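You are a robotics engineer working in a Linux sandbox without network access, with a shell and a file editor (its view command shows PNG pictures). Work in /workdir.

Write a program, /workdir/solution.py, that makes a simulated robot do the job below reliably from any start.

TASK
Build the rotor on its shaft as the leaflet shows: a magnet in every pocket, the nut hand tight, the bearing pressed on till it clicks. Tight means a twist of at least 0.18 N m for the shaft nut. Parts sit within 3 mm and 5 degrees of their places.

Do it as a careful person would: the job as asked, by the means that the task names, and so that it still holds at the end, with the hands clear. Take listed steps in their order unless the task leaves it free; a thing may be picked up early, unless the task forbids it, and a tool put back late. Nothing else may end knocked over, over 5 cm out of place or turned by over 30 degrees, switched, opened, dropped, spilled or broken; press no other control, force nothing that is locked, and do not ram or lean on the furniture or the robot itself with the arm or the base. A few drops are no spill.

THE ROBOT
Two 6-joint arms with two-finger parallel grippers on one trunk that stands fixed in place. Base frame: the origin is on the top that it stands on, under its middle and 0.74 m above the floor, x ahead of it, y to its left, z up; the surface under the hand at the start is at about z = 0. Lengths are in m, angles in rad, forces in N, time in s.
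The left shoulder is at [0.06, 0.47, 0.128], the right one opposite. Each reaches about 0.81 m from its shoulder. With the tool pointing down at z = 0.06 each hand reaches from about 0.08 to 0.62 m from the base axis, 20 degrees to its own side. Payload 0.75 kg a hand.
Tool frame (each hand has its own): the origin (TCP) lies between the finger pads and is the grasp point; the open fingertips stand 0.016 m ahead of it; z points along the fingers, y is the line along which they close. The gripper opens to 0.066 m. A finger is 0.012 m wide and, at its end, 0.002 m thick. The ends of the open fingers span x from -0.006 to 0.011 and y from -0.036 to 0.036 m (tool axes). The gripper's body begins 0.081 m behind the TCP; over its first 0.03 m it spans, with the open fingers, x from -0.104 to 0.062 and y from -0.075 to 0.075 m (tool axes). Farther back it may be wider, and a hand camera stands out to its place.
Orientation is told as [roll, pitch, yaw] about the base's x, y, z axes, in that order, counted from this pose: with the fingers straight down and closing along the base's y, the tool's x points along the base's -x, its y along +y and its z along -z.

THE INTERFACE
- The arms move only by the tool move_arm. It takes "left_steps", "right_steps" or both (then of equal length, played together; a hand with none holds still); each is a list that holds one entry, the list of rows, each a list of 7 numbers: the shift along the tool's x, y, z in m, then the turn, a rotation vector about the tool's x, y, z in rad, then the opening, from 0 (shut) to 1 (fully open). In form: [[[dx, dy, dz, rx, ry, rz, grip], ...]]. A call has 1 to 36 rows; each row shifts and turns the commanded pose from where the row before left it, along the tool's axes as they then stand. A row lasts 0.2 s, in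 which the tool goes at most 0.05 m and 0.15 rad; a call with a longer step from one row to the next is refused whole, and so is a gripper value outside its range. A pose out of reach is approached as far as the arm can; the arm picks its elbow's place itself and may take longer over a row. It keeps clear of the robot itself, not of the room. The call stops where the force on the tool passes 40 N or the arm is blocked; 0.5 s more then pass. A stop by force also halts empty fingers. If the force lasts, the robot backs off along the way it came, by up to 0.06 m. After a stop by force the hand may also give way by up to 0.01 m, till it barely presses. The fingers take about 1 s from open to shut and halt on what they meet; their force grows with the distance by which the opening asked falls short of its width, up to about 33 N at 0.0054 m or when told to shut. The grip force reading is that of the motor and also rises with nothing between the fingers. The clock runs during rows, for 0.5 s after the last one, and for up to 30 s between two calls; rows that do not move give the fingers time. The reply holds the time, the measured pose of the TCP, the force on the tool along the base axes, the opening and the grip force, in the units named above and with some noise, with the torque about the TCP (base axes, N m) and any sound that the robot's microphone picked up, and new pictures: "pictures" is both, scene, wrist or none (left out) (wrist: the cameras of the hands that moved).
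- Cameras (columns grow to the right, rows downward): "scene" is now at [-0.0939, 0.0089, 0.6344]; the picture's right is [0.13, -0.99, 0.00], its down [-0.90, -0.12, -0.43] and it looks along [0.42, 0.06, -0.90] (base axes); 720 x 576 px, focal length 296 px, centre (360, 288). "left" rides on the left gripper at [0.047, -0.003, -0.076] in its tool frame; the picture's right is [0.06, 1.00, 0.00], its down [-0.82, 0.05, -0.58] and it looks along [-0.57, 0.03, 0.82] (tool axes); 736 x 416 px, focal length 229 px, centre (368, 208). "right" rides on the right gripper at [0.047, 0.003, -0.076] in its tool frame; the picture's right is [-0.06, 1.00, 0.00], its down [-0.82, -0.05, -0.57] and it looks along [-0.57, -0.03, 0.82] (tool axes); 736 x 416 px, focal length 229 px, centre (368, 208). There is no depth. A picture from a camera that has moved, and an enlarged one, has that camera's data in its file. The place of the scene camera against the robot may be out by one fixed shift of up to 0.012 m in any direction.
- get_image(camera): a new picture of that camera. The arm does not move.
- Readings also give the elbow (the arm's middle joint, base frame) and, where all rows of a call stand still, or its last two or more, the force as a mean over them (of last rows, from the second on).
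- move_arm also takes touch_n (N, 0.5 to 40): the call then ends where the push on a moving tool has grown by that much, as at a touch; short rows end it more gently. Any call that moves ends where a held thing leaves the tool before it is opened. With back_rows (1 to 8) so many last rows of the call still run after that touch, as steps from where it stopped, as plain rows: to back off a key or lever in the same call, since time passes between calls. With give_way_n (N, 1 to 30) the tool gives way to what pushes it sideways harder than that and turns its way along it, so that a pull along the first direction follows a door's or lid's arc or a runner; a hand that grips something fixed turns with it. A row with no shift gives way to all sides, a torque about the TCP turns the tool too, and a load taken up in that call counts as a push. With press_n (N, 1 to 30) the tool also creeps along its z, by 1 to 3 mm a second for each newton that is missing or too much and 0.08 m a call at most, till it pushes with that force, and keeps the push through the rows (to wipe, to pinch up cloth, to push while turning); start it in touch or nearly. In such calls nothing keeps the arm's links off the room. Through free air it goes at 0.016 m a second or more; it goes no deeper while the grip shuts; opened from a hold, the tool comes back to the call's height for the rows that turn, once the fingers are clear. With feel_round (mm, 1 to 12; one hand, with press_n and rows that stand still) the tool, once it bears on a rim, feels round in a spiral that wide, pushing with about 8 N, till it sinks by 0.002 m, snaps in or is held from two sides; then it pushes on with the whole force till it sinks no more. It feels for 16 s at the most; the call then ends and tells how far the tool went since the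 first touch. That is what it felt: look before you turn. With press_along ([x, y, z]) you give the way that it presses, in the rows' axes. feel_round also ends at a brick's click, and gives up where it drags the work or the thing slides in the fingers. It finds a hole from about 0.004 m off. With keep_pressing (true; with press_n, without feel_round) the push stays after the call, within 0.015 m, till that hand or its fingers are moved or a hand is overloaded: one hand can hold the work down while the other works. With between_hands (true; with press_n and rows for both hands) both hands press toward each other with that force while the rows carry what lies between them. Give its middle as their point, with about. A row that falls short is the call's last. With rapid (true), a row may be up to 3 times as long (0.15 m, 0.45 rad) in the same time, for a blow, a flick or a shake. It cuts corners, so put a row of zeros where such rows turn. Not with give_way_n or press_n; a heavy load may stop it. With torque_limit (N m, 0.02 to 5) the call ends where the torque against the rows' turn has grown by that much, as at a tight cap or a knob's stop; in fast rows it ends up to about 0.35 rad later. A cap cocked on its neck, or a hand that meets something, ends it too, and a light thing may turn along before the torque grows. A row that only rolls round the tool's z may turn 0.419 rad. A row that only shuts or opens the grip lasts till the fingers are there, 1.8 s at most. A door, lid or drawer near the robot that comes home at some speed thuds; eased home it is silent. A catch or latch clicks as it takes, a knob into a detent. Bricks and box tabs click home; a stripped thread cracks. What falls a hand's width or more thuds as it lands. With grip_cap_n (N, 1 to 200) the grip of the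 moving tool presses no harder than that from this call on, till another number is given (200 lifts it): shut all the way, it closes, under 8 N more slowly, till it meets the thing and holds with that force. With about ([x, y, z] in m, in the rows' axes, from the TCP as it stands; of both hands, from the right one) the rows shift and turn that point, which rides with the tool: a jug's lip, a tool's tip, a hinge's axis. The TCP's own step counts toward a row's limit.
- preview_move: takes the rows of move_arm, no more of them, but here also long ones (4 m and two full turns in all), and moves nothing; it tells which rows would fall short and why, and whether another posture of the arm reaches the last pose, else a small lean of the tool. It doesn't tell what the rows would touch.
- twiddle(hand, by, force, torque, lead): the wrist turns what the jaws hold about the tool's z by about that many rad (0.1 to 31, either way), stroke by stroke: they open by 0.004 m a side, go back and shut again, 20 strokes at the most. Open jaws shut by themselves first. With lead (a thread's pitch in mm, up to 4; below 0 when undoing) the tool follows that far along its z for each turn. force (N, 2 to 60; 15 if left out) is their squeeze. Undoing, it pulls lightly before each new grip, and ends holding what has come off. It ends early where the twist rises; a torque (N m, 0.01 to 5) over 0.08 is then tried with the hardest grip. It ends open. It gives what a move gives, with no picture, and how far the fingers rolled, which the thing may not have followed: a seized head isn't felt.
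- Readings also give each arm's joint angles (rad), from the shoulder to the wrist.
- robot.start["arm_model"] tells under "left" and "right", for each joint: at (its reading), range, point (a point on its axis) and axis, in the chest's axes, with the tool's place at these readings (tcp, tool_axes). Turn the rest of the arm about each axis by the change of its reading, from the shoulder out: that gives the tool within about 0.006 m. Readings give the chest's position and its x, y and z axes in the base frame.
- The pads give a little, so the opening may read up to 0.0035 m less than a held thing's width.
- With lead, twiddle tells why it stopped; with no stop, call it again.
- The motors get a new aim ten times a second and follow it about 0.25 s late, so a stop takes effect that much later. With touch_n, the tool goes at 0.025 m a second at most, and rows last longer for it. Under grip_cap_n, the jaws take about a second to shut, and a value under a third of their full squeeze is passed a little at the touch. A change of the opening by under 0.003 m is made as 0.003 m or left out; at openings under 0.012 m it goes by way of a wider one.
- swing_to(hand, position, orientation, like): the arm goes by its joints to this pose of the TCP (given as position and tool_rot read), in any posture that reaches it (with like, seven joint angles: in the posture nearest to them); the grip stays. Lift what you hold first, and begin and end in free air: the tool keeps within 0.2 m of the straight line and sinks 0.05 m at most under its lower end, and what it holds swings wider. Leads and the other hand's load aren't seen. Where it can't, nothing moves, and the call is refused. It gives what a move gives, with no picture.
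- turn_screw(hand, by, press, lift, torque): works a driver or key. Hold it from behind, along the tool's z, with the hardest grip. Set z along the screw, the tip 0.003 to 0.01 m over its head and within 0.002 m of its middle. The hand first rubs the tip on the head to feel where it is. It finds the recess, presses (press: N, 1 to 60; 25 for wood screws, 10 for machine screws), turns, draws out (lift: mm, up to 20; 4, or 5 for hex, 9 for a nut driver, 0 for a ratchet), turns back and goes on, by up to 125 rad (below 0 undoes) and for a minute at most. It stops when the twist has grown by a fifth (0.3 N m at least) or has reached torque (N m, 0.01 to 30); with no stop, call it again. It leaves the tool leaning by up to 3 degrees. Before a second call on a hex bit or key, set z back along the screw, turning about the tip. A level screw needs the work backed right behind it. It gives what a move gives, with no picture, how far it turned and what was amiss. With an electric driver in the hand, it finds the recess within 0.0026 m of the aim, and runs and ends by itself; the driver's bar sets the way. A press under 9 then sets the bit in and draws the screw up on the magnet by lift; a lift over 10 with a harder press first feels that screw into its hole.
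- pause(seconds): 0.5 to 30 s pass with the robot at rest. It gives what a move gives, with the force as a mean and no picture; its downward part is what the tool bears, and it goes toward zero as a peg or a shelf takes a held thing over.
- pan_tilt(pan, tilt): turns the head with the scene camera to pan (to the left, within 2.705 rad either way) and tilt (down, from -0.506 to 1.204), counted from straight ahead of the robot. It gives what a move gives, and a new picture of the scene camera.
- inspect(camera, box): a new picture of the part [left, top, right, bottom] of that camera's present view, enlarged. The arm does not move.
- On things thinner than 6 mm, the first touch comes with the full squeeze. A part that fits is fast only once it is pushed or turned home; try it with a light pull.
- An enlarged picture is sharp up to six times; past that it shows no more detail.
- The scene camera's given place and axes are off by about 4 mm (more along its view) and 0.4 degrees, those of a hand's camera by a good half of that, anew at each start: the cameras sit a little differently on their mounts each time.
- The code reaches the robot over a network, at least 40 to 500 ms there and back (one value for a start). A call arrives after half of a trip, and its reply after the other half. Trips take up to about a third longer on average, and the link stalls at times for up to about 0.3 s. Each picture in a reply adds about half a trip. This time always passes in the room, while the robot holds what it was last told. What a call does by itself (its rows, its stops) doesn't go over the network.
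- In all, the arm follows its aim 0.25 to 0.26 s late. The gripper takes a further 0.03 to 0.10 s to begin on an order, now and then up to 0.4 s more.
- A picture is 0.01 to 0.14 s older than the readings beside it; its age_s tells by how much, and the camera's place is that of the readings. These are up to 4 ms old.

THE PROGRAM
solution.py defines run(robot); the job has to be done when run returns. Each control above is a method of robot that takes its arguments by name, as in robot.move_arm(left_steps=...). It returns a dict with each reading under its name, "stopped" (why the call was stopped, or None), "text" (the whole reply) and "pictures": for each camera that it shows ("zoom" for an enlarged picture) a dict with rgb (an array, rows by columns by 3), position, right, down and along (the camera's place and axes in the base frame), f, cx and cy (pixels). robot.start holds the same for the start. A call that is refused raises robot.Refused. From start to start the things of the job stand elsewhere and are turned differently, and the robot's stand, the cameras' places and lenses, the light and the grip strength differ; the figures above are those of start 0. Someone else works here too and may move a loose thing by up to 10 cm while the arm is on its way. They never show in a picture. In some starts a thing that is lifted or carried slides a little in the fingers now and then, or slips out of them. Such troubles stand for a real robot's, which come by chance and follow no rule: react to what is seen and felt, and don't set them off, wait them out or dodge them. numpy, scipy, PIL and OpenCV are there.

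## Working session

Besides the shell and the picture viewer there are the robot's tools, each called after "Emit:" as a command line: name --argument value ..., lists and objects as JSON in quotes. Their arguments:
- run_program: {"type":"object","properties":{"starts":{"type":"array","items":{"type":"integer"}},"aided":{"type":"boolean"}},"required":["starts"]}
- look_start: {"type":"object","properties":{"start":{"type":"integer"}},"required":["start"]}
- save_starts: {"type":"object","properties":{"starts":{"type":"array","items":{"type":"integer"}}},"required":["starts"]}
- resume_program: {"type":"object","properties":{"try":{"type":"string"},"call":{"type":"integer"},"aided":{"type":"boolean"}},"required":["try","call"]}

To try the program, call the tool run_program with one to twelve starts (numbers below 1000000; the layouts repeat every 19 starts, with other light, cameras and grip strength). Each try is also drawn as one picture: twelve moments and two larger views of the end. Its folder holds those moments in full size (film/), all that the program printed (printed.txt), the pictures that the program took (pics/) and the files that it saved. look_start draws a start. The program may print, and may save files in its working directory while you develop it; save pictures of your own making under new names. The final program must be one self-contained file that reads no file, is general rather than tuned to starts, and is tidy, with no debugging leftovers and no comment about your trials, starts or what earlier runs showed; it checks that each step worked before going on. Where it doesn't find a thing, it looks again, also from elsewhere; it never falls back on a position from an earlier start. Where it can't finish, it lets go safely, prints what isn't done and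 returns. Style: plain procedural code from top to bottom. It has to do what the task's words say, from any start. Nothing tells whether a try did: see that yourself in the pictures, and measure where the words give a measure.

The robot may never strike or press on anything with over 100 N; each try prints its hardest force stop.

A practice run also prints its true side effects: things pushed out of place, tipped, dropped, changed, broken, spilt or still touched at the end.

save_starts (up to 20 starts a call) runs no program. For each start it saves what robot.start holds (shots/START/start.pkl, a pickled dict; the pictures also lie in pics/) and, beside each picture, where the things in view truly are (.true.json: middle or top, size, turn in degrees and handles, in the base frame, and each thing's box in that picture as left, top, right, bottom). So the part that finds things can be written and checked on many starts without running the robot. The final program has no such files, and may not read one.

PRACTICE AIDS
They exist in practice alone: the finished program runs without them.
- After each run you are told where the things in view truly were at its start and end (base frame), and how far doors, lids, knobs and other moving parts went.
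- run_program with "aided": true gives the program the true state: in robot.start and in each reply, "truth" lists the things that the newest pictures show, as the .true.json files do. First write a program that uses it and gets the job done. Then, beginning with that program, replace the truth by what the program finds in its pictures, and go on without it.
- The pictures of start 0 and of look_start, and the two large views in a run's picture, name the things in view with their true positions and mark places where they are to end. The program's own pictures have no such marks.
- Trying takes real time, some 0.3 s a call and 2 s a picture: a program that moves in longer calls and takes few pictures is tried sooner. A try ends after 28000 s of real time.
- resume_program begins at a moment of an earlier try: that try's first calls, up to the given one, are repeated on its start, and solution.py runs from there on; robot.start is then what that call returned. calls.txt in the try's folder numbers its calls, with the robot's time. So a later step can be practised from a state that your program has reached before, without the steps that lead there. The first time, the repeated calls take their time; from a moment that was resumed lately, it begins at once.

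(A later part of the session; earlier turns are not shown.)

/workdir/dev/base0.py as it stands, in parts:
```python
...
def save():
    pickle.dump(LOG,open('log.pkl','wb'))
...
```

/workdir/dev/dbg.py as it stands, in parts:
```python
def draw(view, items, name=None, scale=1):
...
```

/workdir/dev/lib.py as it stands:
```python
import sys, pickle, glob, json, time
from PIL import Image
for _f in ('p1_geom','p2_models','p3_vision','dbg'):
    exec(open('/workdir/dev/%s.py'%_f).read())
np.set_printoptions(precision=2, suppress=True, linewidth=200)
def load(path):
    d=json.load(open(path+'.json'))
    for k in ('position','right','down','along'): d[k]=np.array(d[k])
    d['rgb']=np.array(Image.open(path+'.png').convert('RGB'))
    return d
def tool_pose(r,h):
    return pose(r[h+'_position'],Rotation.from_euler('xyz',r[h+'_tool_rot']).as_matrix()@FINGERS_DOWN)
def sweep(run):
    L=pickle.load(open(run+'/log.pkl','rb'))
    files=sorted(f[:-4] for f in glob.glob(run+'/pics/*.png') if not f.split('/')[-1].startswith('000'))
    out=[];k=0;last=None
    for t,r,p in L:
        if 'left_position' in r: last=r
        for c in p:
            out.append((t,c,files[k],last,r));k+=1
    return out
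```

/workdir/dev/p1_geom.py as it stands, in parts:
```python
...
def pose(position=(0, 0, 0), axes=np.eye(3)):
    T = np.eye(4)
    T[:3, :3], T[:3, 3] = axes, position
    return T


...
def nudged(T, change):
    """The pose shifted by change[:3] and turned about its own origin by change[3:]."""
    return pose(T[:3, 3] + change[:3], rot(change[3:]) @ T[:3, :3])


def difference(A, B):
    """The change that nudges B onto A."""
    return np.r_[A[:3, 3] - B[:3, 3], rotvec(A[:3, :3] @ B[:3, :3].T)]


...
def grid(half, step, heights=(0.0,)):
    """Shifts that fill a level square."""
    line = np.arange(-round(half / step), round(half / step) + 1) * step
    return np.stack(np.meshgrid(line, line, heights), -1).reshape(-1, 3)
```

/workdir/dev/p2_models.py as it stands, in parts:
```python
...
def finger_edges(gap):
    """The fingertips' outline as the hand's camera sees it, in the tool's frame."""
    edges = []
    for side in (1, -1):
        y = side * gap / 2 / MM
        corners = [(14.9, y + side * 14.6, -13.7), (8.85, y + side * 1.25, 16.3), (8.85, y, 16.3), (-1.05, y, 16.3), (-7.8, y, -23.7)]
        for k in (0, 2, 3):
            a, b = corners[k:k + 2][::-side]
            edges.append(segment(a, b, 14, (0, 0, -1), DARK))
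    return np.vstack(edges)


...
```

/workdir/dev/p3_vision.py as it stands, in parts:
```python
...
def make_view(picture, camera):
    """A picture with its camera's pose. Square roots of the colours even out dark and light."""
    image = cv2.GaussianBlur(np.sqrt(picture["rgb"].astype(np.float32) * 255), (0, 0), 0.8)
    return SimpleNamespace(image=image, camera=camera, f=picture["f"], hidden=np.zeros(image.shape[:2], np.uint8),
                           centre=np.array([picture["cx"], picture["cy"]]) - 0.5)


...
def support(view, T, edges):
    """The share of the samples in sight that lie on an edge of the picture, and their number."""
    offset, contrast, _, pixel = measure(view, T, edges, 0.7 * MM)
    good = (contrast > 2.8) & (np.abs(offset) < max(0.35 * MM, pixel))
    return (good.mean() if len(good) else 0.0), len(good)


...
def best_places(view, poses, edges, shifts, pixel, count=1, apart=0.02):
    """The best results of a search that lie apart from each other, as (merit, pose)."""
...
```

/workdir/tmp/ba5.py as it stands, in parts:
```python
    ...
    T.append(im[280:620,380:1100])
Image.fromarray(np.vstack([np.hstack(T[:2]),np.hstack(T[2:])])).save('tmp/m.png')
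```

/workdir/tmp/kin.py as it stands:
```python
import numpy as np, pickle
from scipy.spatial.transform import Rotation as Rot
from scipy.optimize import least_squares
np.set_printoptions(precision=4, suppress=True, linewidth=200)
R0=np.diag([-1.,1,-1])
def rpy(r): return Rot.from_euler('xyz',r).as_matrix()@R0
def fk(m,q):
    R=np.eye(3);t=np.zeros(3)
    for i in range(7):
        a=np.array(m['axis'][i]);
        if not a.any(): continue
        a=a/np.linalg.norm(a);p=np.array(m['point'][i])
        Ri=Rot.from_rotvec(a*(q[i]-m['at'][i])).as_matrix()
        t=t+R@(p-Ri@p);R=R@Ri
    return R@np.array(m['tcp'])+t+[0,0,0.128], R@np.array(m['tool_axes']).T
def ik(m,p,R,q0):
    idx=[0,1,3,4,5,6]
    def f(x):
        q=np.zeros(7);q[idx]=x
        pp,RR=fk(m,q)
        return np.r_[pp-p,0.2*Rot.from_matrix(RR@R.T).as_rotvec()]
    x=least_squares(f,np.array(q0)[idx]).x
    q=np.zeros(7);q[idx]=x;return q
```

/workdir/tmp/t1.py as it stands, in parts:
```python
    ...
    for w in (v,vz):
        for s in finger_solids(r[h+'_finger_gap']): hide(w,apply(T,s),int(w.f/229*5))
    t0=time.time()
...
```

```bash
cd /workdir; cat > tmp/t3.py <<'E'
exec(open('/workdir/dev/lib.py').read())
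sys.path.insert(0,'tmp')
import kin
np.set_printoptions(precision=1, suppress=True, linewidth=200, floatmode='fixed',formatter={'float':lambda v:'%6.1f'%v})
for n,sx in((3,.2),(16,.15)):
  res=pickle.load(open('tmp/sw_%d.pkl'%n,'rb'))
  st=pickle.load(open('shots/%d/start.pkl'%n,'rb'))
  sh=np.array([sx,0,0])
  for h,sg in(('right',-1),('left',1))[:1 if n==16 else 2]:
    m=st['arm_model'][h]
    cmds=[]
    for off,z,yaw in [((0,0),0.19,0),((0,0),0.19,0.8),((0,0),0.19,1.6),((0,0),0.19,2.4),((0,0),0.19,3.1),((0,0.05),0.19,1.6),((0.03,0.12),0.17,1.6),((-0.05,0.14),0.12,1.3),((0.1,0.14),0.1,2.0),((0.0,0.24),0.1,1.57),((0,0.1),0.19,0.5),((0,0),0.19,-0.8),((0,0),0.19,-1.5),((0,0),0.16,0)]:
        cmds.append(pose(sh+[off[0],sg*off[1],z],kin.rpy([0,0,-sg*yaw])))
    for d in [(3,0,0,0),(3,0,0,0),(-3,0,0,0),(-3,0,0,0),(0,3,0,0),(0,3,0,0),(0,-3,0,0),(0,-3,0,0),(0,0,4,0),(0,0,-4,0),(0,0,0,2),(0,0,0,2),(0,0,0,-2),(0,0,0,-2)]:
        cmds.append(nudged(cmds[-1],np.r_[np.array(d[:3])/1000,0,0,d[3]*DEG]))
    R=[x for x in res if x[1]==h]
    pc=pa=None
    idx=[0,1,3,4,5,6]
    print(n,h)
    for C,x in zip(cmds,R):
        r=x[2];T=tool_pose(r,h)
        qa=kin.ik(m,T[:3,3],T[:3,:3],r[h+'_joint angles'])[idx];qc=kin.ik(m,C[:3,3],C[:3,:3],r[h+'_joint angles'])[idx]
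        if pc is not None: print('dcmd',(qc-pc)*1000,'dact',(qa-pa)*1000,'err',(qa-qc)*1000)
        pc,pa=qc,qa
E
python3 tmp/t3.py
```

```text
3 right
dcmd [   0.1    0.2   -0.3   -0.4    0.6 -799.9] dact [   0.0    1.2    8.1   -0.1   -8.0 -792.0] err [  -1.3    4.4   -4.2   -3.6   -0.6    3.5]
dcmd [   0.1   -0.1    0.1   -0.6    0.0 -799.9] dact [   0.0   -0.2    5.4   -1.1    1.3 -800.1] err [  -1.4    4.2    1.1   -4.1    0.7    3.3]
dcmd [   0.1   -0.3    0.4   -0.5   -0.6 -800.0] dact [  -0.0   -1.6    6.9   -0.5   -4.2 -801.0] err [  -1.5    2.9    7.6   -4.1   -2.9    2.3]
dcmd [  -0.0   -0.3    0.4   -0.1   -0.7 -700.0] dact [  -0.0    0.3   -0.5   -0.1    0.4 -699.0] err [  -1.4    3.5    6.6   -4.1   -1.9    3.3]
dcmd [ -32.3 -189.3  295.1    0.5 -104.9 1467.8] dact [ -29.3 -174.2  285.6    2.7  -99.2 1459.2] err [   1.6   18.7   -2.9   -1.9    3.8   -5.3]
dcmd [-130.4 -176.3  313.2   -0.1 -137.0 -130.3] dact [-137.5 -179.2  311.4    2.4 -137.8 -132.7] err [  -5.6   15.7   -4.8    0.5    3.0   -7.6]
dcmd [ 185.8 -105.3  306.7    0.4 -201.3  485.7] dact [ 187.0 -109.3  304.0   -2.3 -198.5  489.8] err [  -4.4   11.7   -7.5   -2.1    5.8   -3.6]
dcmd [-362.4  225.4 -230.7   -0.7    4.9 -1062.1] dact [-358.0  202.7 -211.7    2.5    0.4 -1053.9] err [  -0.0  -11.1   11.4    1.1    1.4    4.6]
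dcmd [  82.0 -426.9  528.3    0.3 -101.1  511.9] dact [  77.3 -405.2  513.2    1.0 -102.6  499.8] err [  -4.7   10.6   -3.6    1.8   -0.1   -7.5]
dcmd [ 184.8  319.6 -688.5    1.0  368.8 1254.5] dact [ 188.4  295.6 -669.6   -1.9  362.7 1258.1] err [  -1.1  -13.4   15.3   -1.1   -6.3   -4.0]
dcmd [  72.2  352.8 -524.4    0.1  170.6 1372.3] dact [  66.7  358.3 -529.8    0.3  173.1 1367.7] err [  -6.5   -7.9    9.9   -1.0   -3.7   -8.6]
dcmd [   0.1   -0.2    0.4   -0.4   -0.5  700.0] dact [   4.4    1.7   -2.5   -1.3    1.5  702.3] err [  -2.1   -5.9    7.0   -1.9   -1.8   -6.3]
dcmd [  -0.0   -2.8  104.6    0.5 -100.9 -1500.1] dact [   0.0    1.9   84.3    0.9  -90.2 -1493.8] err [  -2.0   -1.2  -13.3   -1.4    8.9   -0.0]
dcmd [  -5.9    3.6   -5.8   -0.0    2.3   -5.8] dact [  -1.7    1.5    1.8   -1.8   -0.8   -3.7] err [   2.1   -3.3   -5.7   -3.3    5.8    2.2]
dcmd [  -5.8    3.6   -6.0   -0.0    2.3   -5.8] dact [  -7.5    5.3   -1.6    0.7    0.7   -7.5] err [   0.4   -1.6   -1.3   -2.5    4.3    0.4]
dcmd [   5.8   -3.6    6.0    0.0   -2.3    5.8] dact [   0.1    0.4   -0.6    0.0    0.3    0.1] err [  -5.4    2.4   -7.9   -2.5    6.8   -5.3]
dcmd [   5.9   -3.6    5.8    0.0   -2.3    5.8] dact [   4.5   -1.4    6.6    1.0   -1.8    4.4] err [  -6.8    4.6   -7.1   -1.5    7.3   -6.7]
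dcmd [   1.7   11.9  -19.5    0.0    7.6    1.7] dact [   0.5    7.8  -16.8    0.3    8.1    2.5] err [  -8.0    0.5   -4.5   -1.2    7.8   -5.9]
dcmd [   1.7   12.1  -19.9    0.0    7.8    1.7] dact [   4.3   10.9  -17.0   -1.9    5.5    4.3] err [  -5.4   -0.7   -1.6   -3.1    5.5   -3.3]
dcmd [  -1.7  -12.1   19.9   -0.0   -7.8   -1.7] dact [  -0.3    0.8   10.3    2.4   -5.2   -0.4] err [  -4.0   12.2  -11.1   -0.7    8.1   -2.0]
dcmd [  -1.7  -11.9   19.5   -0.0   -7.6   -1.7] dact [   0.2   -2.0   24.4   -1.1   -8.2    0.2] err [  -2.0   22.1   -6.2   -1.8    7.5   -0.0]
dcmd [  -0.0   -0.3  -12.8   -0.0   13.1    0.0] dact [   0.3   -1.1   -0.4   -0.6    3.5    0.3] err [  -1.7   21.3    6.2   -2.3   -2.1    0.3]
dcmd [   0.0    0.3   12.8    0.0  -13.1   -0.0] dact [  -0.5    0.7   -1.6    1.1   -3.0   -2.5] err [  -2.2   21.7   -8.2   -1.3    8.0   -2.3]
dcmd [   0.0    0.0   -0.0   -0.0    0.0  -34.9] dact [   0.0   -1.6    2.0   -0.1   -2.3  -34.9] err [  -2.2   20.1   -6.2   -1.4    5.7   -2.3]
dcmd [   0.0    0.0   -0.0   -0.0    0.0  -34.9] dact [   0.2   -0.5   -0.2   -0.7    0.7  -34.8] err [  -2.0   19.6   -6.4   -2.0    6.3   -2.1]
dcmd [  -0.0   -0.0    0.0    0.0   -0.0   34.9] dact [  -0.2   -0.9    0.8    1.0   -0.8   32.8] err [  -2.2   18.7   -5.6   -1.1    5.5   -4.3]
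dcmd [  -0.0   -0.0    0.0    0.0   -0.0   34.9] dact [   0.4   -1.3    1.1   -1.0   -1.4   33.5] err [  -1.8   17.4   -4.5   -2.1    4.2   -5.7]
3 left
dcmd [   0.1    0.3   -0.5   -0.4    0.7 -799.9] dact [   0.3   -1.5   11.2   -1.7  -14.6 -792.8] err [   1.3   -5.4    9.6   -1.9   -7.7    3.2]
dcmd [   0.2    0.0   -0.0   -0.6    0.1 -799.9] dact [  -0.9    1.0   -0.9    0.9    1.3 -801.8] err [   0.2   -4.5    8.7   -0.3   -6.4    1.2]
dcmd [   0.1   -0.3    0.5   -0.5   -0.6 -799.9] dact [   0.4    0.8   -1.0   -2.8    1.1 -800.8] err [   0.5   -3.4    7.3   -2.7   -4.8    0.4]
dcmd [   0.0   -0.4    0.6   -0.1   -0.8 -700.0] dact [  -0.0    0.4   -0.7   -1.3   -0.3 -692.1] err [   0.5   -2.6    6.0   -3.9   -4.3    8.2]
dcmd [ -32.4 -189.2  294.9    0.5 -104.8 1467.7] dact [ -31.7 -166.7  281.9   -0.4  -94.9 1451.8] err [   1.2   19.9   -7.1   -4.8    5.7   -7.7]
dcmd [-130.4 -176.2  313.2   -0.1 -137.0 -130.3] dact [-136.0 -181.3  311.9    1.6 -134.9 -128.6] err [  -4.4   14.8   -8.4   -3.1    7.8   -5.9]
dcmd [ 185.8 -105.3  306.7    0.4 -201.4  485.7] dact [ 187.2 -108.7  314.0   -0.9 -210.5  486.2] err [  -3.0   11.4   -1.1   -4.3   -1.3   -5.4]
dcmd [-362.3  225.4 -230.7   -0.7    4.9 -1062.0] dact [-357.8  205.2 -214.0    3.3   -5.1 -1053.0] err [   1.5   -8.7   15.5   -0.3  -11.3    3.6]
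dcmd [  82.0 -426.8  528.2    0.3 -101.1  511.9] dact [  75.0 -411.8  513.1    1.6  -92.4  498.3] err [  -5.5    6.3    0.4    1.1   -2.6  -10.0]
dcmd [ 184.7  319.5 -688.4    1.0  368.8 1254.4] dact [ 183.1  301.4 -676.0   -2.3  363.0 1253.5] err [  -7.0  -11.7   12.8   -2.2   -8.4  -10.8]
dcmd [  72.2  352.6 -523.9    0.2  170.4 1372.3] dact [  74.5  354.8 -523.6   -1.2  174.8 1374.1] err [  -4.7   -9.4   13.1   -3.6   -4.0   -9.0]
dcmd [   0.1   -0.2    0.4   -0.4   -0.5  700.1] dact [   3.2    4.0   -5.1   -0.8   -2.5  699.2] err [  -1.7   -5.2    7.5   -3.9   -6.0   -9.9]
dcmd [  -0.1   -2.7  104.4    0.5 -100.8 -1500.2] dact [  -0.1   -1.4   96.0    0.8  -95.3 -1491.8] err [  -1.6   -3.9   -0.9   -3.6   -0.4   -1.5]
dcmd [  -5.9    3.6   -5.8   -0.0    2.3   -5.8] dact [  -5.4    0.8   -0.2    1.0   -0.2   -5.5] err [  -1.2   -6.7    4.7   -2.7   -2.9   -1.2]
dcmd [  -5.8    3.6   -6.0   -0.0    2.3   -5.8] dact [  -5.4   -0.5    1.8    0.0   -1.3   -5.4] err [  -0.8  -10.8   12.4   -2.6   -6.6   -0.7]
dcmd [   5.8   -3.6    6.0    0.0   -2.3    5.8] dact [   0.2    1.6   -1.9   -0.6    2.2    0.3] err [  -6.4   -5.6    4.5   -3.2   -2.0   -6.3]
dcmd [   5.9   -3.6    5.8    0.0   -2.3    5.8] dact [   6.5   -0.6    1.6   -0.0   -1.0    4.5] err [  -5.7   -2.7    0.3   -3.2   -0.8   -7.6]
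dcmd [  -1.8  -11.7   19.1   -0.0   -7.4   -1.8] dact [   0.1    1.1   16.6    0.6   -6.0    2.1] err [  -3.9   10.1   -2.1   -2.6    0.6   -3.8]
dcmd [  -1.8  -11.5   18.7   -0.0   -7.2   -1.8] dact [   0.1   -4.1   22.8   -0.2  -11.4   -1.9] err [  -2.0   17.5    2.0   -2.8   -3.6   -3.9]
dcmd [   1.8   11.5  -18.7    0.0    7.2    1.8] dact [  -0.3   -0.4   -1.7    0.6    0.2   -0.3] err [  -4.1    5.6   19.0   -2.2  -10.6   -6.0]
dcmd [   1.8   11.7  -19.1    0.0    7.4    1.8] dact [   3.1    1.2  -22.7   -0.3    8.9    3.1] err [  -2.7   -4.9   15.4   -2.5   -9.1   -4.6]
dcmd [  -0.0   -0.3  -12.8    0.0   13.1    0.0] dact [  -0.3    0.1  -15.2    0.0   15.1   -0.4] err [  -3.0   -4.5   13.0   -2.5   -7.2   -5.0]
dcmd [   0.0    0.3   12.8   -0.0  -13.1   -0.0] dact [   0.6    0.1    1.5    0.2   -5.7    0.6] err [  -2.4   -4.7    1.7   -2.3    0.2   -4.3]
dcmd [  -0.0   -0.0    0.0    0.0   -0.0   34.9] dact [   2.5   -0.5    1.2   -2.0   -1.1   33.6] err [   0.1   -5.2    2.9   -4.3   -0.9   -5.7]
dcmd [  -0.0   -0.0    0.0    0.0   -0.0   34.9] dact [  -0.5   -0.4    1.7   -0.1   -1.1   33.5] err [  -0.3   -5.6    4.5   -4.4   -2.0   -7.1]
dcmd [   0.0    0.0   -0.0   -0.0    0.0  -34.9] dact [   0.8    1.2   -1.7   -2.4    1.8  -20.2] err [   0.4   -4.4    2.9   -6.8   -0.2    7.7]
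dcmd [   0.0    0.0   -0.0   -0.0    0.0  -34.9] dact [   0.0    0.2   -0.0    1.0   -0.1  -38.0] err [   0.5   -4.2    2.9   -5.8   -0.4    4.6]
16 right
dcmd [   0.2    0.2   -0.3   -0.3    0.6 -799.9] dact [   0.2    0.7   -1.2   -0.2    0.2 -789.8] err [   1.4    2.4    6.8   -6.7   -1.2    7.1]
dcmd [   0.2   -0.1    0.2   -0.6    0.1 -799.9] dact [  -0.9    1.4   -1.5    1.2    0.4 -800.8] err [   0.3    3.9    5.2   -4.8   -0.9    6.1]
dcmd [   0.1   -0.3    0.5   -0.5   -0.5 -799.9] dact [   1.1   -1.6    2.2   -4.3   -0.3 -801.1] err [   1.3    2.6    6.9   -8.6   -0.6    4.9]
dcmd [  -0.0   -0.3    0.5   -0.1   -0.7 -700.0] dact [   0.6    0.8   -3.6   -0.0    3.3 -698.4] err [   1.9    3.7    2.7   -8.5    3.4    6.5]
dcmd [ -21.9 -185.2  280.8    0.6  -94.7 1478.1] dact [ -16.8 -173.0  287.3   -0.3 -106.0 1473.1] err [   7.0   15.9    9.2   -9.4   -7.9    1.5]
dcmd [-119.2 -190.8  323.9   -0.1 -133.1 -119.1] dact [-118.1 -190.6  319.1   -0.4 -134.3 -109.8] err [   8.0   16.2    4.4   -9.7   -9.2   10.9]
dcmd [ 209.5  -73.3  263.1    0.4 -189.8  509.4] dact [ 201.3  -73.2  256.3   -1.9 -174.6  501.6] err [  -0.2   16.2   -2.4  -12.0    6.1    3.1]
dcmd [-401.6  172.4 -149.3   -0.9  -23.4 -1101.3] dact [-402.2  147.5 -123.4    4.9  -40.2 -1096.6] err [  -0.8   -8.7   23.5   -6.2  -10.7    7.7]
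dcmd [ 149.4 -418.2  482.2    0.4  -63.7  579.3] dact [ 154.5 -396.7  450.2   -3.5  -53.3  579.4] err [   4.3   12.8   -8.5  -10.1   -0.3    7.8]
dcmd [ 134.0  344.7 -695.8    0.9  350.9 1203.8] dact [ 136.4  327.5 -673.3    0.6  347.0 1200.9] err [   6.7   -4.3   13.9  -10.4   -4.1    5.0]
dcmd [  49.3  350.7 -505.2    0.0  153.5 1349.4] dact [  45.5  346.9 -495.9   -1.8  142.5 1344.9] err [   2.9   -8.1   23.2  -12.2  -15.2    0.5]
dcmd [   0.1   -0.3    0.4   -0.5   -0.5  700.1] dact [   0.5   11.6  -21.4    1.9   19.3  698.4] err [   3.3    3.8    1.3   -9.9    4.7   -1.2]
dcmd [  -0.0    1.2   98.1    0.6  -98.4 -1500.1] dact [  -0.3    0.5   94.6   -2.8  -98.2 -1488.1] err [   3.0    3.1   -2.2  -13.2    4.9   10.8]
dcmd [  -6.1    2.2   -3.6   -0.0    1.3   -6.1] dact [  -4.7    1.7   -2.0   -0.2    1.2   -6.7] err [   4.5    2.6   -0.7  -13.5    4.8   10.2]
dcmd [  -6.1    2.3   -3.7   -0.0    1.4   -6.1] dact [  -5.8   -0.2    0.7   -0.0   -0.6   -5.8] err [   4.8    0.0    3.7  -13.5    2.8   10.6]
dcmd [   6.1   -2.3    3.7    0.0   -1.4    6.1] dact [   3.3    1.2   -0.3   -0.4    1.0    0.3] err [   2.0    3.6   -0.3  -13.9    5.2    4.8]
dcmd [   6.1   -2.2    3.6    0.0   -1.3    6.1] dact [   4.5    0.8   -0.9    0.0    0.2    4.5] err [   0.4    6.6   -4.7  -13.9    6.8    3.2]
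dcmd [   1.2   11.5  -18.4    0.0    6.9    1.2] dact [   2.3    6.2   -5.6   -0.2    0.4    3.3] err [   1.5    1.3    8.0  -14.0    0.3    5.3]
dcmd [   1.2   11.7  -18.8    0.0    7.1    1.2] dact [   2.3    8.5  -17.7    0.2    8.3    2.2] err [   2.7   -1.9    9.1  -13.8    1.4    6.4]
dcmd [  -1.2  -11.7   18.8   -0.0   -7.1   -1.2] dact [  -0.6    0.7    7.2    1.1   -2.7   -0.6] err [   3.3   10.5   -2.5  -12.7    5.9    7.0]
dcmd [  -1.2  -11.5   18.4   -0.0   -6.9   -1.2] dact [   0.6   -0.1   22.3   -0.8  -12.2    0.9] err [   5.1   21.9    1.4  -13.6    0.6    9.1]
dcmd [   0.0   -0.7  -12.2    0.0   12.9    0.0] dact [  -0.2   -1.8   -0.3    0.1    7.2   -0.2] err [   4.9   20.8   13.3  -13.5   -5.1    8.9]
dcmd [  -0.0    0.7   12.2   -0.0  -12.9   -0.0] dact [  -0.0   -0.5   -0.9   -0.7   -5.8    0.0] err [   4.9   19.6    0.2  -14.2    2.0    8.9]
dcmd [   0.0    0.0   -0.0   -0.0    0.0  -34.9] dact [  -0.8   -0.6    1.6    2.8   -3.8  -36.0] err [   4.1   18.9    1.9  -11.4   -1.8    7.8]
dcmd [   0.0    0.0   -0.0   -0.0    0.0  -34.9] dact [   0.0    0.2   -1.5    0.1    6.4  -32.0] err [   4.1   19.1    0.3  -11.3    4.6   10.7]
dcmd [  -0.0   -0.0    0.0    0.0   -0.0   34.9] dact [  -0.5   -0.6    0.2    1.1   -2.4   18.4] err [   3.6   18.5    0.5  -10.1    2.2   -5.8]
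dcmd [  -0.0   -0.0    0.0    0.0   -0.0   34.9] dact [  -0.1   -0.8    3.0   -0.6   -4.1   45.0] err [   3.5   17.7    3.5  -10.8   -1.8    4.2]
```

```bash
cd /workdir; cat > tmp/t4.py <<'E'
exec(open('/workdir/dev/lib.py').read())
U=np.repeat([MM,DEG],3)
ims=[]
for n,sx in((0,.25),(3,.2),(16,.15)):
  res=pickle.load(open('tmp/sw_%d.pkl'%n,'rb'))
  for h in('right','left'):
    print(n,h)
    for t,hh,r,C,P,s,f,fz in [x for x in res if x[1]==h][:14:3]:
        p=load(f);T=tool_pose(r,h);mount=inv(T)@C
        v=make_view(p,mount)
        E=finger_edges(r[h+'_finger_gap'])
        m,F=best_places(v,[pose()],E,grid(0.008,0.001,np.arange(-0.012,0.0121,0.002)),0.0008)[0]
        F=fit(v,F,E,(5,5,5,.3,.3,.3),(2,1.5,1,0.6,0.5,0.4))
        print('  ',difference(inv(mount)@inv(F)@mount,pose())/U,'%.2f %d'%support(v,F,E))
    ims.append(draw(v,[(F,E)])[100:,100:640])
Image.fromarray(np.vstack([np.hstack(ims[k:k+2]) for k in range(0,6,2)])).save('tmp/m.png')
E
python3 tmp/t4.py
```

```text
0 right
   [  0.48   0.55 -15.98  -0.01   0.03   0.05] 0.24 84
   [-4.93  9.6  -7.64  0.    0.01  0.01] 0.12 84
   [10.32  4.15  5.3   0.05  0.03 -0.25] 0.35 84
   [ 8.24 -3.78 14.17 -0.    0.   -0.04] 0.17 84
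   [-8.03  0.23  3.79 -0.01  0.02 -0.02] 0.14 84
0 left
   [ 6.9  12.13 -7.79  0.   -0.    0.03] 0.36 84
   [ 6.16  0.96  3.38 -0.02 -0.02 -0.03] 0.21 84
   [-9.32 -1.41 11.49  0.01  0.01 -0.06] 0.24 84
   [-5.77 -6.11  3.69 -0.01  0.   -0.04] 0.29 84
   [ 0.79  3.97  8.68 -0.01  0.02  0.01] 0.20 84
3 right
   [ 8.78 12.97 -3.97  0.02 -0.02 -0.09] 0.26 84
   [ 9.21  1.65 11.17 -0.02  0.01  0.02] 0.05 84
   [ 8.7  -2.22 15.05  0.   -0.01  0.  ] 0.05 84
   [-5.87 10.23 -3.31  0.03  0.02  0.06] 0.18 84
   [ 7.8  14.3  -3.05 -0.    0.01 -0.01] 0.14 84
3 left
   [ 6.98 12.98 -6.59  0.01  0.03  0.12] 0.29 84
   [ 9.22  5.83 -6.67  0.   -0.03 -0.04] 0.15 84
   [ 4.92 12.89 -5.05  0.   -0.01  0.  ] 0.15 84
   [-7.94  0.89 -9.1   0.01  0.    0.08] 0.20 84
   [ 8.23  7.45  4.8   0.03 -0.01 -0.02] 0.14 84
16 right
   [ 3.82  7.49 -0.68  0.01  0.   -0.01] 0.14 84
   [ -8.47 -13.37   3.6   -0.01  -0.02  -0.01] 0.19 84
   [ 6.62  8.87 -0.51 -0.    0.01  0.  ] 0.06 84
   [ 9.49 12.56 -9.65  0.    0.01  0.  ] 0.20 84
   [-7.68 13.84 -6.32  0.01  0.   -0.  ] 0.18 84
16 left
   [-9.56  7.87  3.33 -0.01 -0.02  0.03] 0.19 84
   [ 7.67 -0.45  9.71 -0.03 -0.03 -0.01] 0.17 84
   [-4.41 12.73 -2.68 -0.02  0.01  0.01] 0.08 84
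   [-5.42  8.7  -0.19 -0.01  0.01  0.03] 0.10 84
   [-8.35  6.17  0.85 -0.01  0.01 -0.  ] 0.15 84
```

View /workdir/tmp/m.png

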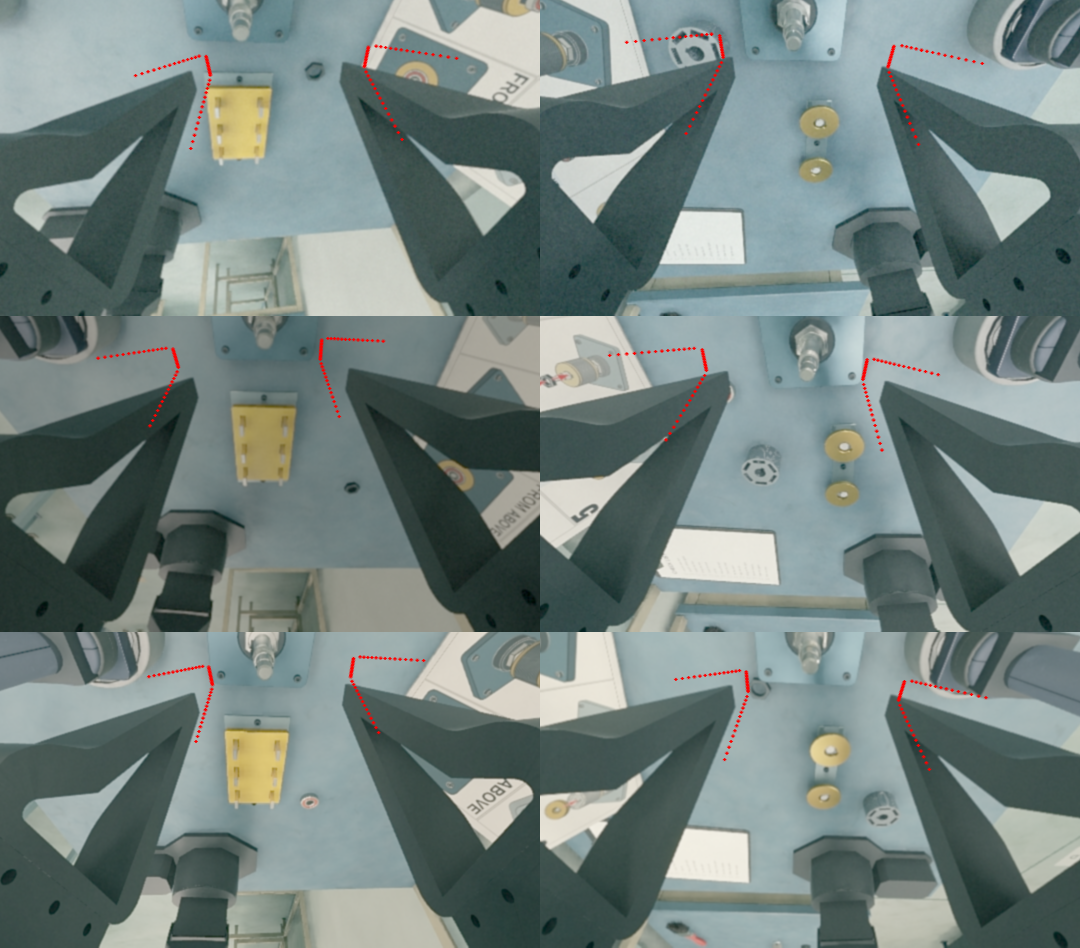

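```bash
cd /workdir; sed -i 's/corners\[k:k + 2\]\[::-side\]/corners[k:k + 2][::side]/' dev/p2_models.py; python3 tmp/t4.py; python3 tmp/t2.py x
```

```text
0 right
   [ 1.48 -3.83 -2.38  0.09  0.13  0.15] 1.00 84
   [-1.05 -2.94 -1.81  0.1   0.13  0.15] 1.00 84
   [ 0.15 -2.39 -1.43  0.07  0.11  0.2 ] 1.00 84
   [ 0.34 -2.31 -1.31  0.12  0.06  0.17] 1.00 84
   [ 0.07 -4.83 -3.2   0.14  0.04  0.14] 1.00 84
0 left
   [-0.28 -0.59 -5.29  0.02 -0.12 -0.2 ] 0.99 84
   [ 1.04  0.64 -4.39  0.03 -0.09 -0.27] 1.00 84
   [ 0.31  0.66 -4.34 -0.   -0.14 -0.31] 0.99 84
   [ 0.45  0.71 -4.47  0.02 -0.11 -0.14] 1.00 84
   [ 1.02 -1.48 -6.14  0.01 -0.07 -0.2 ] 1.00 84
3 right
   [-2.41 -1.55 -0.52 -0.03  0.04  0.02] 1.00 84
   [-0.39 -0.07  0.52 -0.03  0.04  0.01] 0.94 84
   [-0.58 -0.73 -0.01 -0.02  0.08  0.06] 1.00 84
   [-0.38 -1.12 -0.3  -0.02  0.08  0.06] 1.00 84
   [-2.65  0.02  0.6  -0.09  0.02  0.11] 1.00 84
3 left
   [ 1.24  0.03  0.48  0.04 -0.05 -0.21] 1.00 84
   [ 1.38 -1.49 -0.06  0.03 -0.01 -0.21] 0.95 84
   [ 2.02 -1.09 -0.39  0.01 -0.07 -0.17] 1.00 84
   [ 2.08 -0.87 -0.26 -0.01 -0.11 -0.17] 0.95 84
   [-0.3  -0.65  0.19  0.06 -0.04 -0.16] 1.00 84
16 right
   [-1.52 -0.46 -3.57 -0.01  0.12  0.12] 1.00 84
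   [-0.02  1.41 -2.4  -0.04  0.03  0.03] 0.94 84
   [ 0.41  0.19 -2.94 -0.05  0.08  0.07] 1.00 84
   [ 0.24  0.17 -3.22 -0.06  0.08  0.04] 1.00 84
   [-2.69  0.62 -2.52  0.    0.06  0.05] 1.00 84
16 left
   [-0.7   1.38  1.49 -0.02 -0.28 -0.04] 1.00 84
   [-0.04 -0.78 -0.   -0.03 -0.23 -0.15] 0.93 84
   [ 0.86  0.22  0.74  0.02 -0.31 -0.08] 1.00 84
   [ 0.71  0.14  0.72 -0.01 -0.32 -0.08] 1.00 84
   [-1.93 -0.02  0.34 -0.07 -0.28 -0.06] 1.00 84
0 right 28 dq [ 1.94  2.53 -1.3  -7.46  1.22 -2.8 ] mount [ 0.73  2.22 -9.82  0.32 -0.08 -0.13] comp [-0.23  0.  ] S [-0.01 -0.01 -0.  ] rms 0.43
0 left 28 dq [-0.99 -1.03  0.14  4.39 -0.17  2.24] mount [ 0.55 -2.59 -1.21  0.03 -0.11 -0.14] comp [ 0.16 -0.18] S [ 0.   -0.01  0.  ] rms 0.22
3 right 28 dq [ 0.03  0.54 -0.86 -0.68  1.96 -0.34] mount [-1.58 -0.67  0.96 -0.13  0.05  0.11] comp [0.   0.03] S [-0.  0.  0.] rms 0.14
3 left 28 dq [ 1.62 -0.56  0.97 -1.67 -3.79 -1.76] mount [ 0.2   1.41 -1.5   0.23 -0.03  0.01] comp [0.03 0.07] S [ 0.01  0.01 -0.  ] rms 0.38
16 right 28 dq [ 1.13  0.21  0.11 -1.98 -0.73 -1.73] mount [-0.53  1.52 -2.95  0.03 -0.02  0.03] comp [-0.02  0.2 ] S [ 0.01 -0.   -0.  ] rms 0.38
16 left 28 dq [-0.29 -0.14 -0.09  0.93 -0.15  3.13] mount [-0.89  0.84  0.3   0.04 -0.28 -0.19] comp [-0.01  0.05] S [ 0. -0. -0.] rms 0.16
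```

```bash
cd /workdir; cat > tmp/t4.py <<'E'
exec(open('/workdir/dev/lib.py').read())
U=np.repeat([MM,DEG],3)
ims=[]
for n,sx in((3,.2),):
  res=pickle.load(open('tmp/sw_%d.pkl'%n,'rb'))
  for h in('right','left'):
    print(n,h)
    m0=None
    for t,hh,r,C,P,s,f,fz in [x for x in res if x[1]==h][:14]:
        p=load(f);T=tool_pose(r,h);mount=inv(T)@C
        if m0 is None: m0=mount
        v=make_view(p,m0)
        E=finger_edges(r[h+'_finger_gap'])
        m,F=best_places(v,[pose()],E,grid(0.008,0.001,np.arange(-0.012,0.0121,0.002)),0.0008)[0]
        F=fit(v,F,E,(5,5,5,.3,.3,.3),(2,1.5,1,0.6,0.5,0.4))
        print('  ',difference(mount,m0)/U,F[:3,3]/MM,'%.2f %d'%support(v,F,E),r[h+'_finger_gap'],r[h+'_tool_rot'])
E
python3 tmp/t4.py
```

```text
3 right
   [0. 0. 0. 0. 0. 0.] [-1.66  2.24 -0.45] 1.00 84 0.066 [0.0, -0.004, 0.003]
   [ 0.37 -1.27 -0.22  0.01 -0.07 -0.01] [-1.65  2.22 -0.57] 1.00 84 0.066 [-0.003, -0.002, 0.795]
   [ 0.92 -1.88 -0.1   0.03 -0.08 -0.04] [-1.67  2.28 -0.52] 1.00 84 0.066 [-0.002, 0.007, 1.595]
   [ 1.98 -1.85  0.12  0.04 -0.05 -0.01] [-1.66  2.24 -0.52] 0.94 84 0.066 [0.005, 0.007, 2.396]
   [ 2.59 -1.38 -0.11  0.13 -0.01 -0.01] [-1.64  2.25 -0.57] 1.00 84 0.066 [0.009, 0.002, 3.095]
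   [ 0.85 -1.73 -0.34  0.06 -0.07 -0.03] [-1.65  2.27 -0.53] 1.00 84 0.066 [0.005, 0.019, 1.607]
   [ 1.11 -1.78  0.15  0.06 -0.03 -0.02] [-1.66  2.26 -0.51] 1.00 84 0.066 [0.007, 0.012, 1.602]
   [ 0.77 -1.69  0.04  0.01 -0.03 -0.03] [-1.64  2.27 -0.61] 0.98 84 0.066 [-0.002, 0.01, 1.3]
   [ 1.7  -1.94  0.09  0.12 -0.1  -0.02] [-1.66  2.27 -0.61] 0.98 84 0.066 [0.002, 0.0, 1.995]
   [ 0.69 -2.    0.12  0.06 -0.06 -0.02] [-1.69  2.27 -0.47] 1.00 84 0.066 [0.005, 0.005, 1.572]
   [ 0.25 -0.77  0.1   0.03  0.04  0.03] [-1.65  2.2  -0.46] 0.98 84 0.066 [0.002, -0.004, 0.503]
   [ 1.31  0.62  0.09 -0.02  0.07  0.02] [-1.65  2.23 -0.61] 1.00 84 0.066 [0.002, 0.0, -0.798]
   [ 1.86  0.46 -0.01  0.05  0.12 -0.03] [-1.69  2.2  -0.49] 1.00 84 0.066 [0.002, 0.0, -1.496]
   [ 0.19 -0.15  0.06  0.01 -0.02  0.02] [-1.67  2.24 -0.44] 1.00 84 0.066 [0.005, -0.003, -0.002]
3 left
   [0. 0. 0. 0. 0. 0.] [ 0.17 -1.16 -0.41] 1.00 84 0.066 [0.002, 0.0, -0.005]
   [-0.35 -0.45 -0.08  0.02  0.14 -0.01] [ 0.2  -1.19 -0.55] 1.00 84 0.066 [0.0, -0.004, -0.798]
   [-1.32 -0.55  0.01 -0.05  0.09 -0.02] [ 0.17 -1.19 -0.44] 0.99 84 0.066 [0.001, -0.002, -1.599]
   [-1.6  -0.1  -0.31  0.04  0.04  0.01] [ 0.19 -1.11 -0.54] 0.95 84 0.066 [0.002, 0.002, -2.4]
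   [-1.99  0.45 -0.11  0.1  -0.03  0.02] [ 0.2  -1.16 -0.5 ] 1.00 84 0.066 [0.0, 0.004, -3.092]
   [-1.27 -0.59  0.09  0.04  0.11 -0.04] [ 0.18 -1.19 -0.46] 1.00 84 0.066 [-0.002, 0.019, -1.609]
   [-1.52 -0.62  0.06  0.03  0.09 -0.02] [ 0.17 -1.19 -0.45] 1.00 84 0.066 [-0.004, 0.014, -1.602]
   [-0.76 -0.71 -0.09  0.05  0.05 -0.05] [ 0.17 -1.19 -0.41] 1.00 84 0.066 [0.004, 0.009, -1.304]
   [-1.31 -0.31 -0.    0.06  0.08  0.01] [ 0.18 -1.17 -0.41] 0.98 84 0.066 [0.004, -0.002, -1.998]
   [-1.27 -0.68  0.06  0.    0.1  -0.03] [ 0.18 -1.19 -0.41] 0.95 84 0.066 [-0.003, 0.003, -1.574]
   [-0.06 -0.28 -0.12  0.    0.08 -0.04] [ 0.16 -1.16 -0.38] 0.98 84 0.066 [-0.003, -0.007, -0.504]
   [ 0.14  1.01  0.17 -0.06 -0.07  0.02] [ 0.18 -1.2  -0.39] 1.00 84 0.066 [-0.002, -0.003, 0.796]
   [-0.59  1.5   0.01  0.   -0.07 -0.07] [ 0.2  -1.16 -0.53] 1.00 84 0.066 [-0.005, 0.002, 1.492]
   [ 0.24 -0.01  0.08 -0.08  0.03 -0.04] [ 0.18 -1.17 -0.41] 1.00 84 0.066 [-0.004, -0.005, 0.0]
```

```bash
cd /workdir; cat > tmp/t2.py <<'E'
exec(open('/workdir/dev/lib.py').read())
sys.path.insert(0,'tmp')
import kin
from scipy.optimize import least_squares
np.set_printoptions(precision=2, suppress=True, linewidth=200)
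U=np.repeat([MM,DEG],3)
for n,sx in((0,.25),(3,.2),(16,.15)):
  res=pickle.load(open('tmp/sw_%d.pkl'%n,'rb'))
  st=pickle.load(open('shots/%d/start.pkl'%n,'rb'))
  S=pose((sx,0,0),rz(np.pi))
  for h in('right','left'):
    m=st['arm_model'][h]
    D=[];mount=None
    for t,hh,r,C,P,s,f,fz in res:
        if hh!=h or s[0]<0.8: continue
        T=tool_pose(r,h)
        if mount is None:
            m0=inv(T)@C
            v=make_view(load(f),m0)
            E=finger_edges(r[h+'_finger_gap'])
            _,F=best_places(v,[pose()],E,grid(0.008,0.001,np.arange(-0.012,0.0121,0.002)),0.0008)[0]
            F=fit(v,F,E,(5,5,5,.3,.3,.3),(2,1.5,1,0.6,0.5,0.4))
            mount=inv(F)@m0
        q=kin.ik(m,T[:3,3],T[:3,:3],r[h+'_joint angles'])
        D.append((t,q,inv(C)@P,T))
    def resid(x,show=False):
        out=[]
        for t,q,CP,T in D:
            dq=np.zeros(7);dq[[0,1,3,4,5,6]]=x[:6]*DEG
            reach=np.hypot(T[0,3]-0.06,abs(T[1,3])*0+T[1,3]-(0.47 if h=='left' else -0.47))
            el=0.306*np.sin(q[1]+0.196)
            dq[1]+=x[12]*DEG*(reach-0.45)/0.1; dq[3]+=x[13]*DEG*(reach-el-0.3)/0.1
            p,R=kin.fk(m,q+dq)
            W=pose(p,R)@pose(x[6:9]*MM,rot(x[9:12]*DEG))@mount@CP
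            d=difference(W@pose((0,0,0.06)),nudged(S,np.r_[x[14:17]*MM,0,0,0])@pose((0,0,0.06)))/U
            out.append(d*[1,1,.5,3,3,3]*(1 if t=='far' else .3))
            if show: print('   ',t,d)
        return np.r_[np.ravel(out),x[:6]/10,x[6:9]/[4,4,.1],x[9:12]/.5,x[12:14]/float(sys.argv[2]),x[14:17]/float(sys.argv[3])]
    sol=least_squares(resid,np.zeros(17),loss='soft_l1')
    x=sol.x
    print(n,h,len(D),'dq',x[:6],'mount',x[6:12],'comp',x[12:14],'S',x[14:],'rms %.2f'%np.sqrt(np.mean(sol.fun**2)))
    if sys.argv[1]==str(n): resid(x,True)
E
python3 tmp/t2.py x 1 10;  python3 tmp/t2.py x 0.001 10; python3 tmp/t2.py 0 1 10 | grep -v near | head -32
```

```text
0 right 27 dq [ 2.67  0.75  0.11 -7.53  1.65 -2.26] mount [-0.24  0.25 -0.    0.23  0.34 -0.01] comp [ 0.04 -0.09] S [-7.26 -4.02 -2.15] rms 0.22
0 left 28 dq [-1.44  0.01 -0.7   4.35 -0.36  1.71] mount [-0.33 -0.09  0.   -0.06  0.03 -0.  ] comp [ 0.01 -0.01] S [ 5.31 -3.58  0.76] rms 0.14
3 right 28 dq [ 0.28  0.49 -0.58 -0.65  1.67 -0.07] mount [-0.35  0.16 -0.    0.01 -0.09 -0.  ] comp [-0.03  0.22] S [-3.2   0.15 -0.34] rms 0.13
3 left 28 dq [ 0.41 -0.14 -0.05 -1.62 -3.15 -3.05] mount [-0.4  -0.09 -0.   -0.09  0.18  0.01] comp [-0.01 -0.06] S [11.19  1.64 -0.3 ] rms 0.15
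16 right 28 dq [ 0.71  0.16 -0.04 -2.02 -0.42 -2.12] mount [-0.42  0.16  0.   -0.    0.04 -0.01] comp [-0.01  0.28] S [ 1.88 -1.7   0.48] rms 0.36
16 left 28 dq [-0.32  0.01 -0.25  0.93 -0.24  3.18] mount [-0.47 -0.19 -0.    0.03  0.08 -0.01] comp [-0.02 -0.01] S [ 1.87 -0.84 -1.  ] rms 0.16
0 right 27 dq [ 2.65  0.84  0.08 -7.53  1.6  -2.27] mount [-0.24  0.26 -0.    0.24  0.34 -0.01] comp [0. 0.] S [-7.04 -3.73 -2.68] rms 0.22
0 left 28 dq [-1.45  0.04 -0.72  4.35 -0.37  1.7 ] mount [-0.32 -0.1   0.   -0.07  0.02 -0.  ] comp [0. 0.] S [ 5.4  -3.66  0.63] rms 0.14
3 right 28 dq [ 0.28  0.46 -0.68 -0.64  1.78 -0.07] mount [-0.35  0.15 -0.    0.01 -0.08 -0.  ] comp [-0.  0.] S [-3.23  0.07  0.29] rms 0.13
3 left 28 dq [ 0.42 -0.19  0.02 -1.62 -3.17 -3.04] mount [-0.41 -0.09 -0.   -0.09  0.19  0.01] comp [-0. -0.] S [11.03  1.81 -0.29] rms 0.15
16 right 28 dq [ 0.69  0.22 -0.27 -2.02 -0.28 -2.14] mount [-0.41  0.15  0.    0.01  0.03 -0.01] comp [0. 0.] S [ 2.06 -1.4   1.03] rms 0.36
16 left 28 dq [-0.31 -0.05 -0.19  0.93 -0.24  3.19] mount [-0.48 -0.18 -0.    0.03  0.08 -0.01] comp [-0. -0.] S [ 1.74 -0.58 -0.82] rms 0.16
0 right 27 dq [ 2.67  0.75  0.11 -7.53  1.65 -2.26] mount [-0.24  0.25 -0.    0.23  0.34 -0.01] comp [ 0.04 -0.09] S [-7.26 -4.02 -2.15] rms 0.22
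    far [ 0.07  0.01 -0.24  0.03  0.01  0.02]
    far [ 0.16 -0.2   0.22 -0.04 -0.08 -0.03]
    far [ 0.13 -0.27  0.15  0.06 -0.1   0.  ]
    far [ 0.24  0.07  0.11  0.1  -0.03 -0.03]
    far [ 0.03 -0.23 -0.11  0.1  -0.01 -0.09]
    far [ 0.15  0.03 -0.07  0.06  0.23  0.04]
    far [-0.39  0.23  1.49  0.01 -0.19 -0.07]
    far [-0.7   0.25 -1.06 -0.02  0.2  -0.  ]
    far [ 0.09  0.05 -0.04 -0.05  0.14  0.  ]
    far [ 0.63 -0.09  0.02  0.05  0.42  0.03]
    far [ 0.   -0.14 -0.02 -0.08 -0.05  0.04]
    far [ 0.08 -0.04 -0.21  0.03  0.01  0.06]
    far [-0.23  0.3   0.04  0.03 -0.04  0.01]
0 left 28 dq [-1.44  0.01 -0.7   4.35 -0.36  1.71] mount [-0.33 -0.09  0.   -0.06  0.03 -0.  ] comp [ 0.01 -0.01] S [ 5.31 -3.58  0.76] rms 0.14
    far [ 0.15  0.09 -0.05 -0.   -0.06 -0.1 ]
    far [ 0.15 -0.05  0.1  -0.09 -0.06 -0.03]
    far [ 0.03 -0.12 -0.02 -0.04  0.   -0.06]
    far [ 0.18  0.16 -0.09  0.09 -0.03 -0.08]
    far [-0.04  0.04 -0.01  0.09  0.02 -0.08]
    far [-0.29  0.05  0.07  0.    0.06  0.02]
    far [-0.17 -0.19 -0.1   0.05 -0.04  0.14]
    far [ 0.2  -0.08 -0.29  0.03  0.01  0.14]
    far [-0.11 -0.2   0.12  0.01 -0.09  0.21]
    far [ 0.23  0.42  0.18  0.06 -0.1   0.15]
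    far [-0.38 -0.04  0.11 -0.   -0.01  0.01]
    far [-0.28  0.06 -0.1  -0.02 -0.02 -0.09]
    far [ 0.12 -0.16  0.21  0.03 -0.01 -0.09]
    far [ 0.16 -0.09  0.06 -0.   -0.03 -0.06]
3 right 28 dq [ 0.28  0.49 -0.58 -0.65  1.67 -0.07] mount [-0.35  0.16 -0.    0.01 -0.09 -0.  ] comp [-0.03  0.22] S [-3.2   0.15 -0.34] rms 0.13
3 left 28 dq [ 0.41 -0.14 -0.05 -1.62 -3.15 -3.05] mount [-0.4  -0.09 -0.   -0.09  0.18  0.01] comp [-0.01 -0.06] S [11.19  1.64 -0.3 ] rms 0.15
16 right 28 dq [ 0.71  0.16 -0.04 -2.02 -0.42 -2.12] mount [-0.42  0.16  0.   -0.    0.04 -0.01] comp [-0.01  0.28] S [ 1.88 -1.7   0.48] rms 0.36
```

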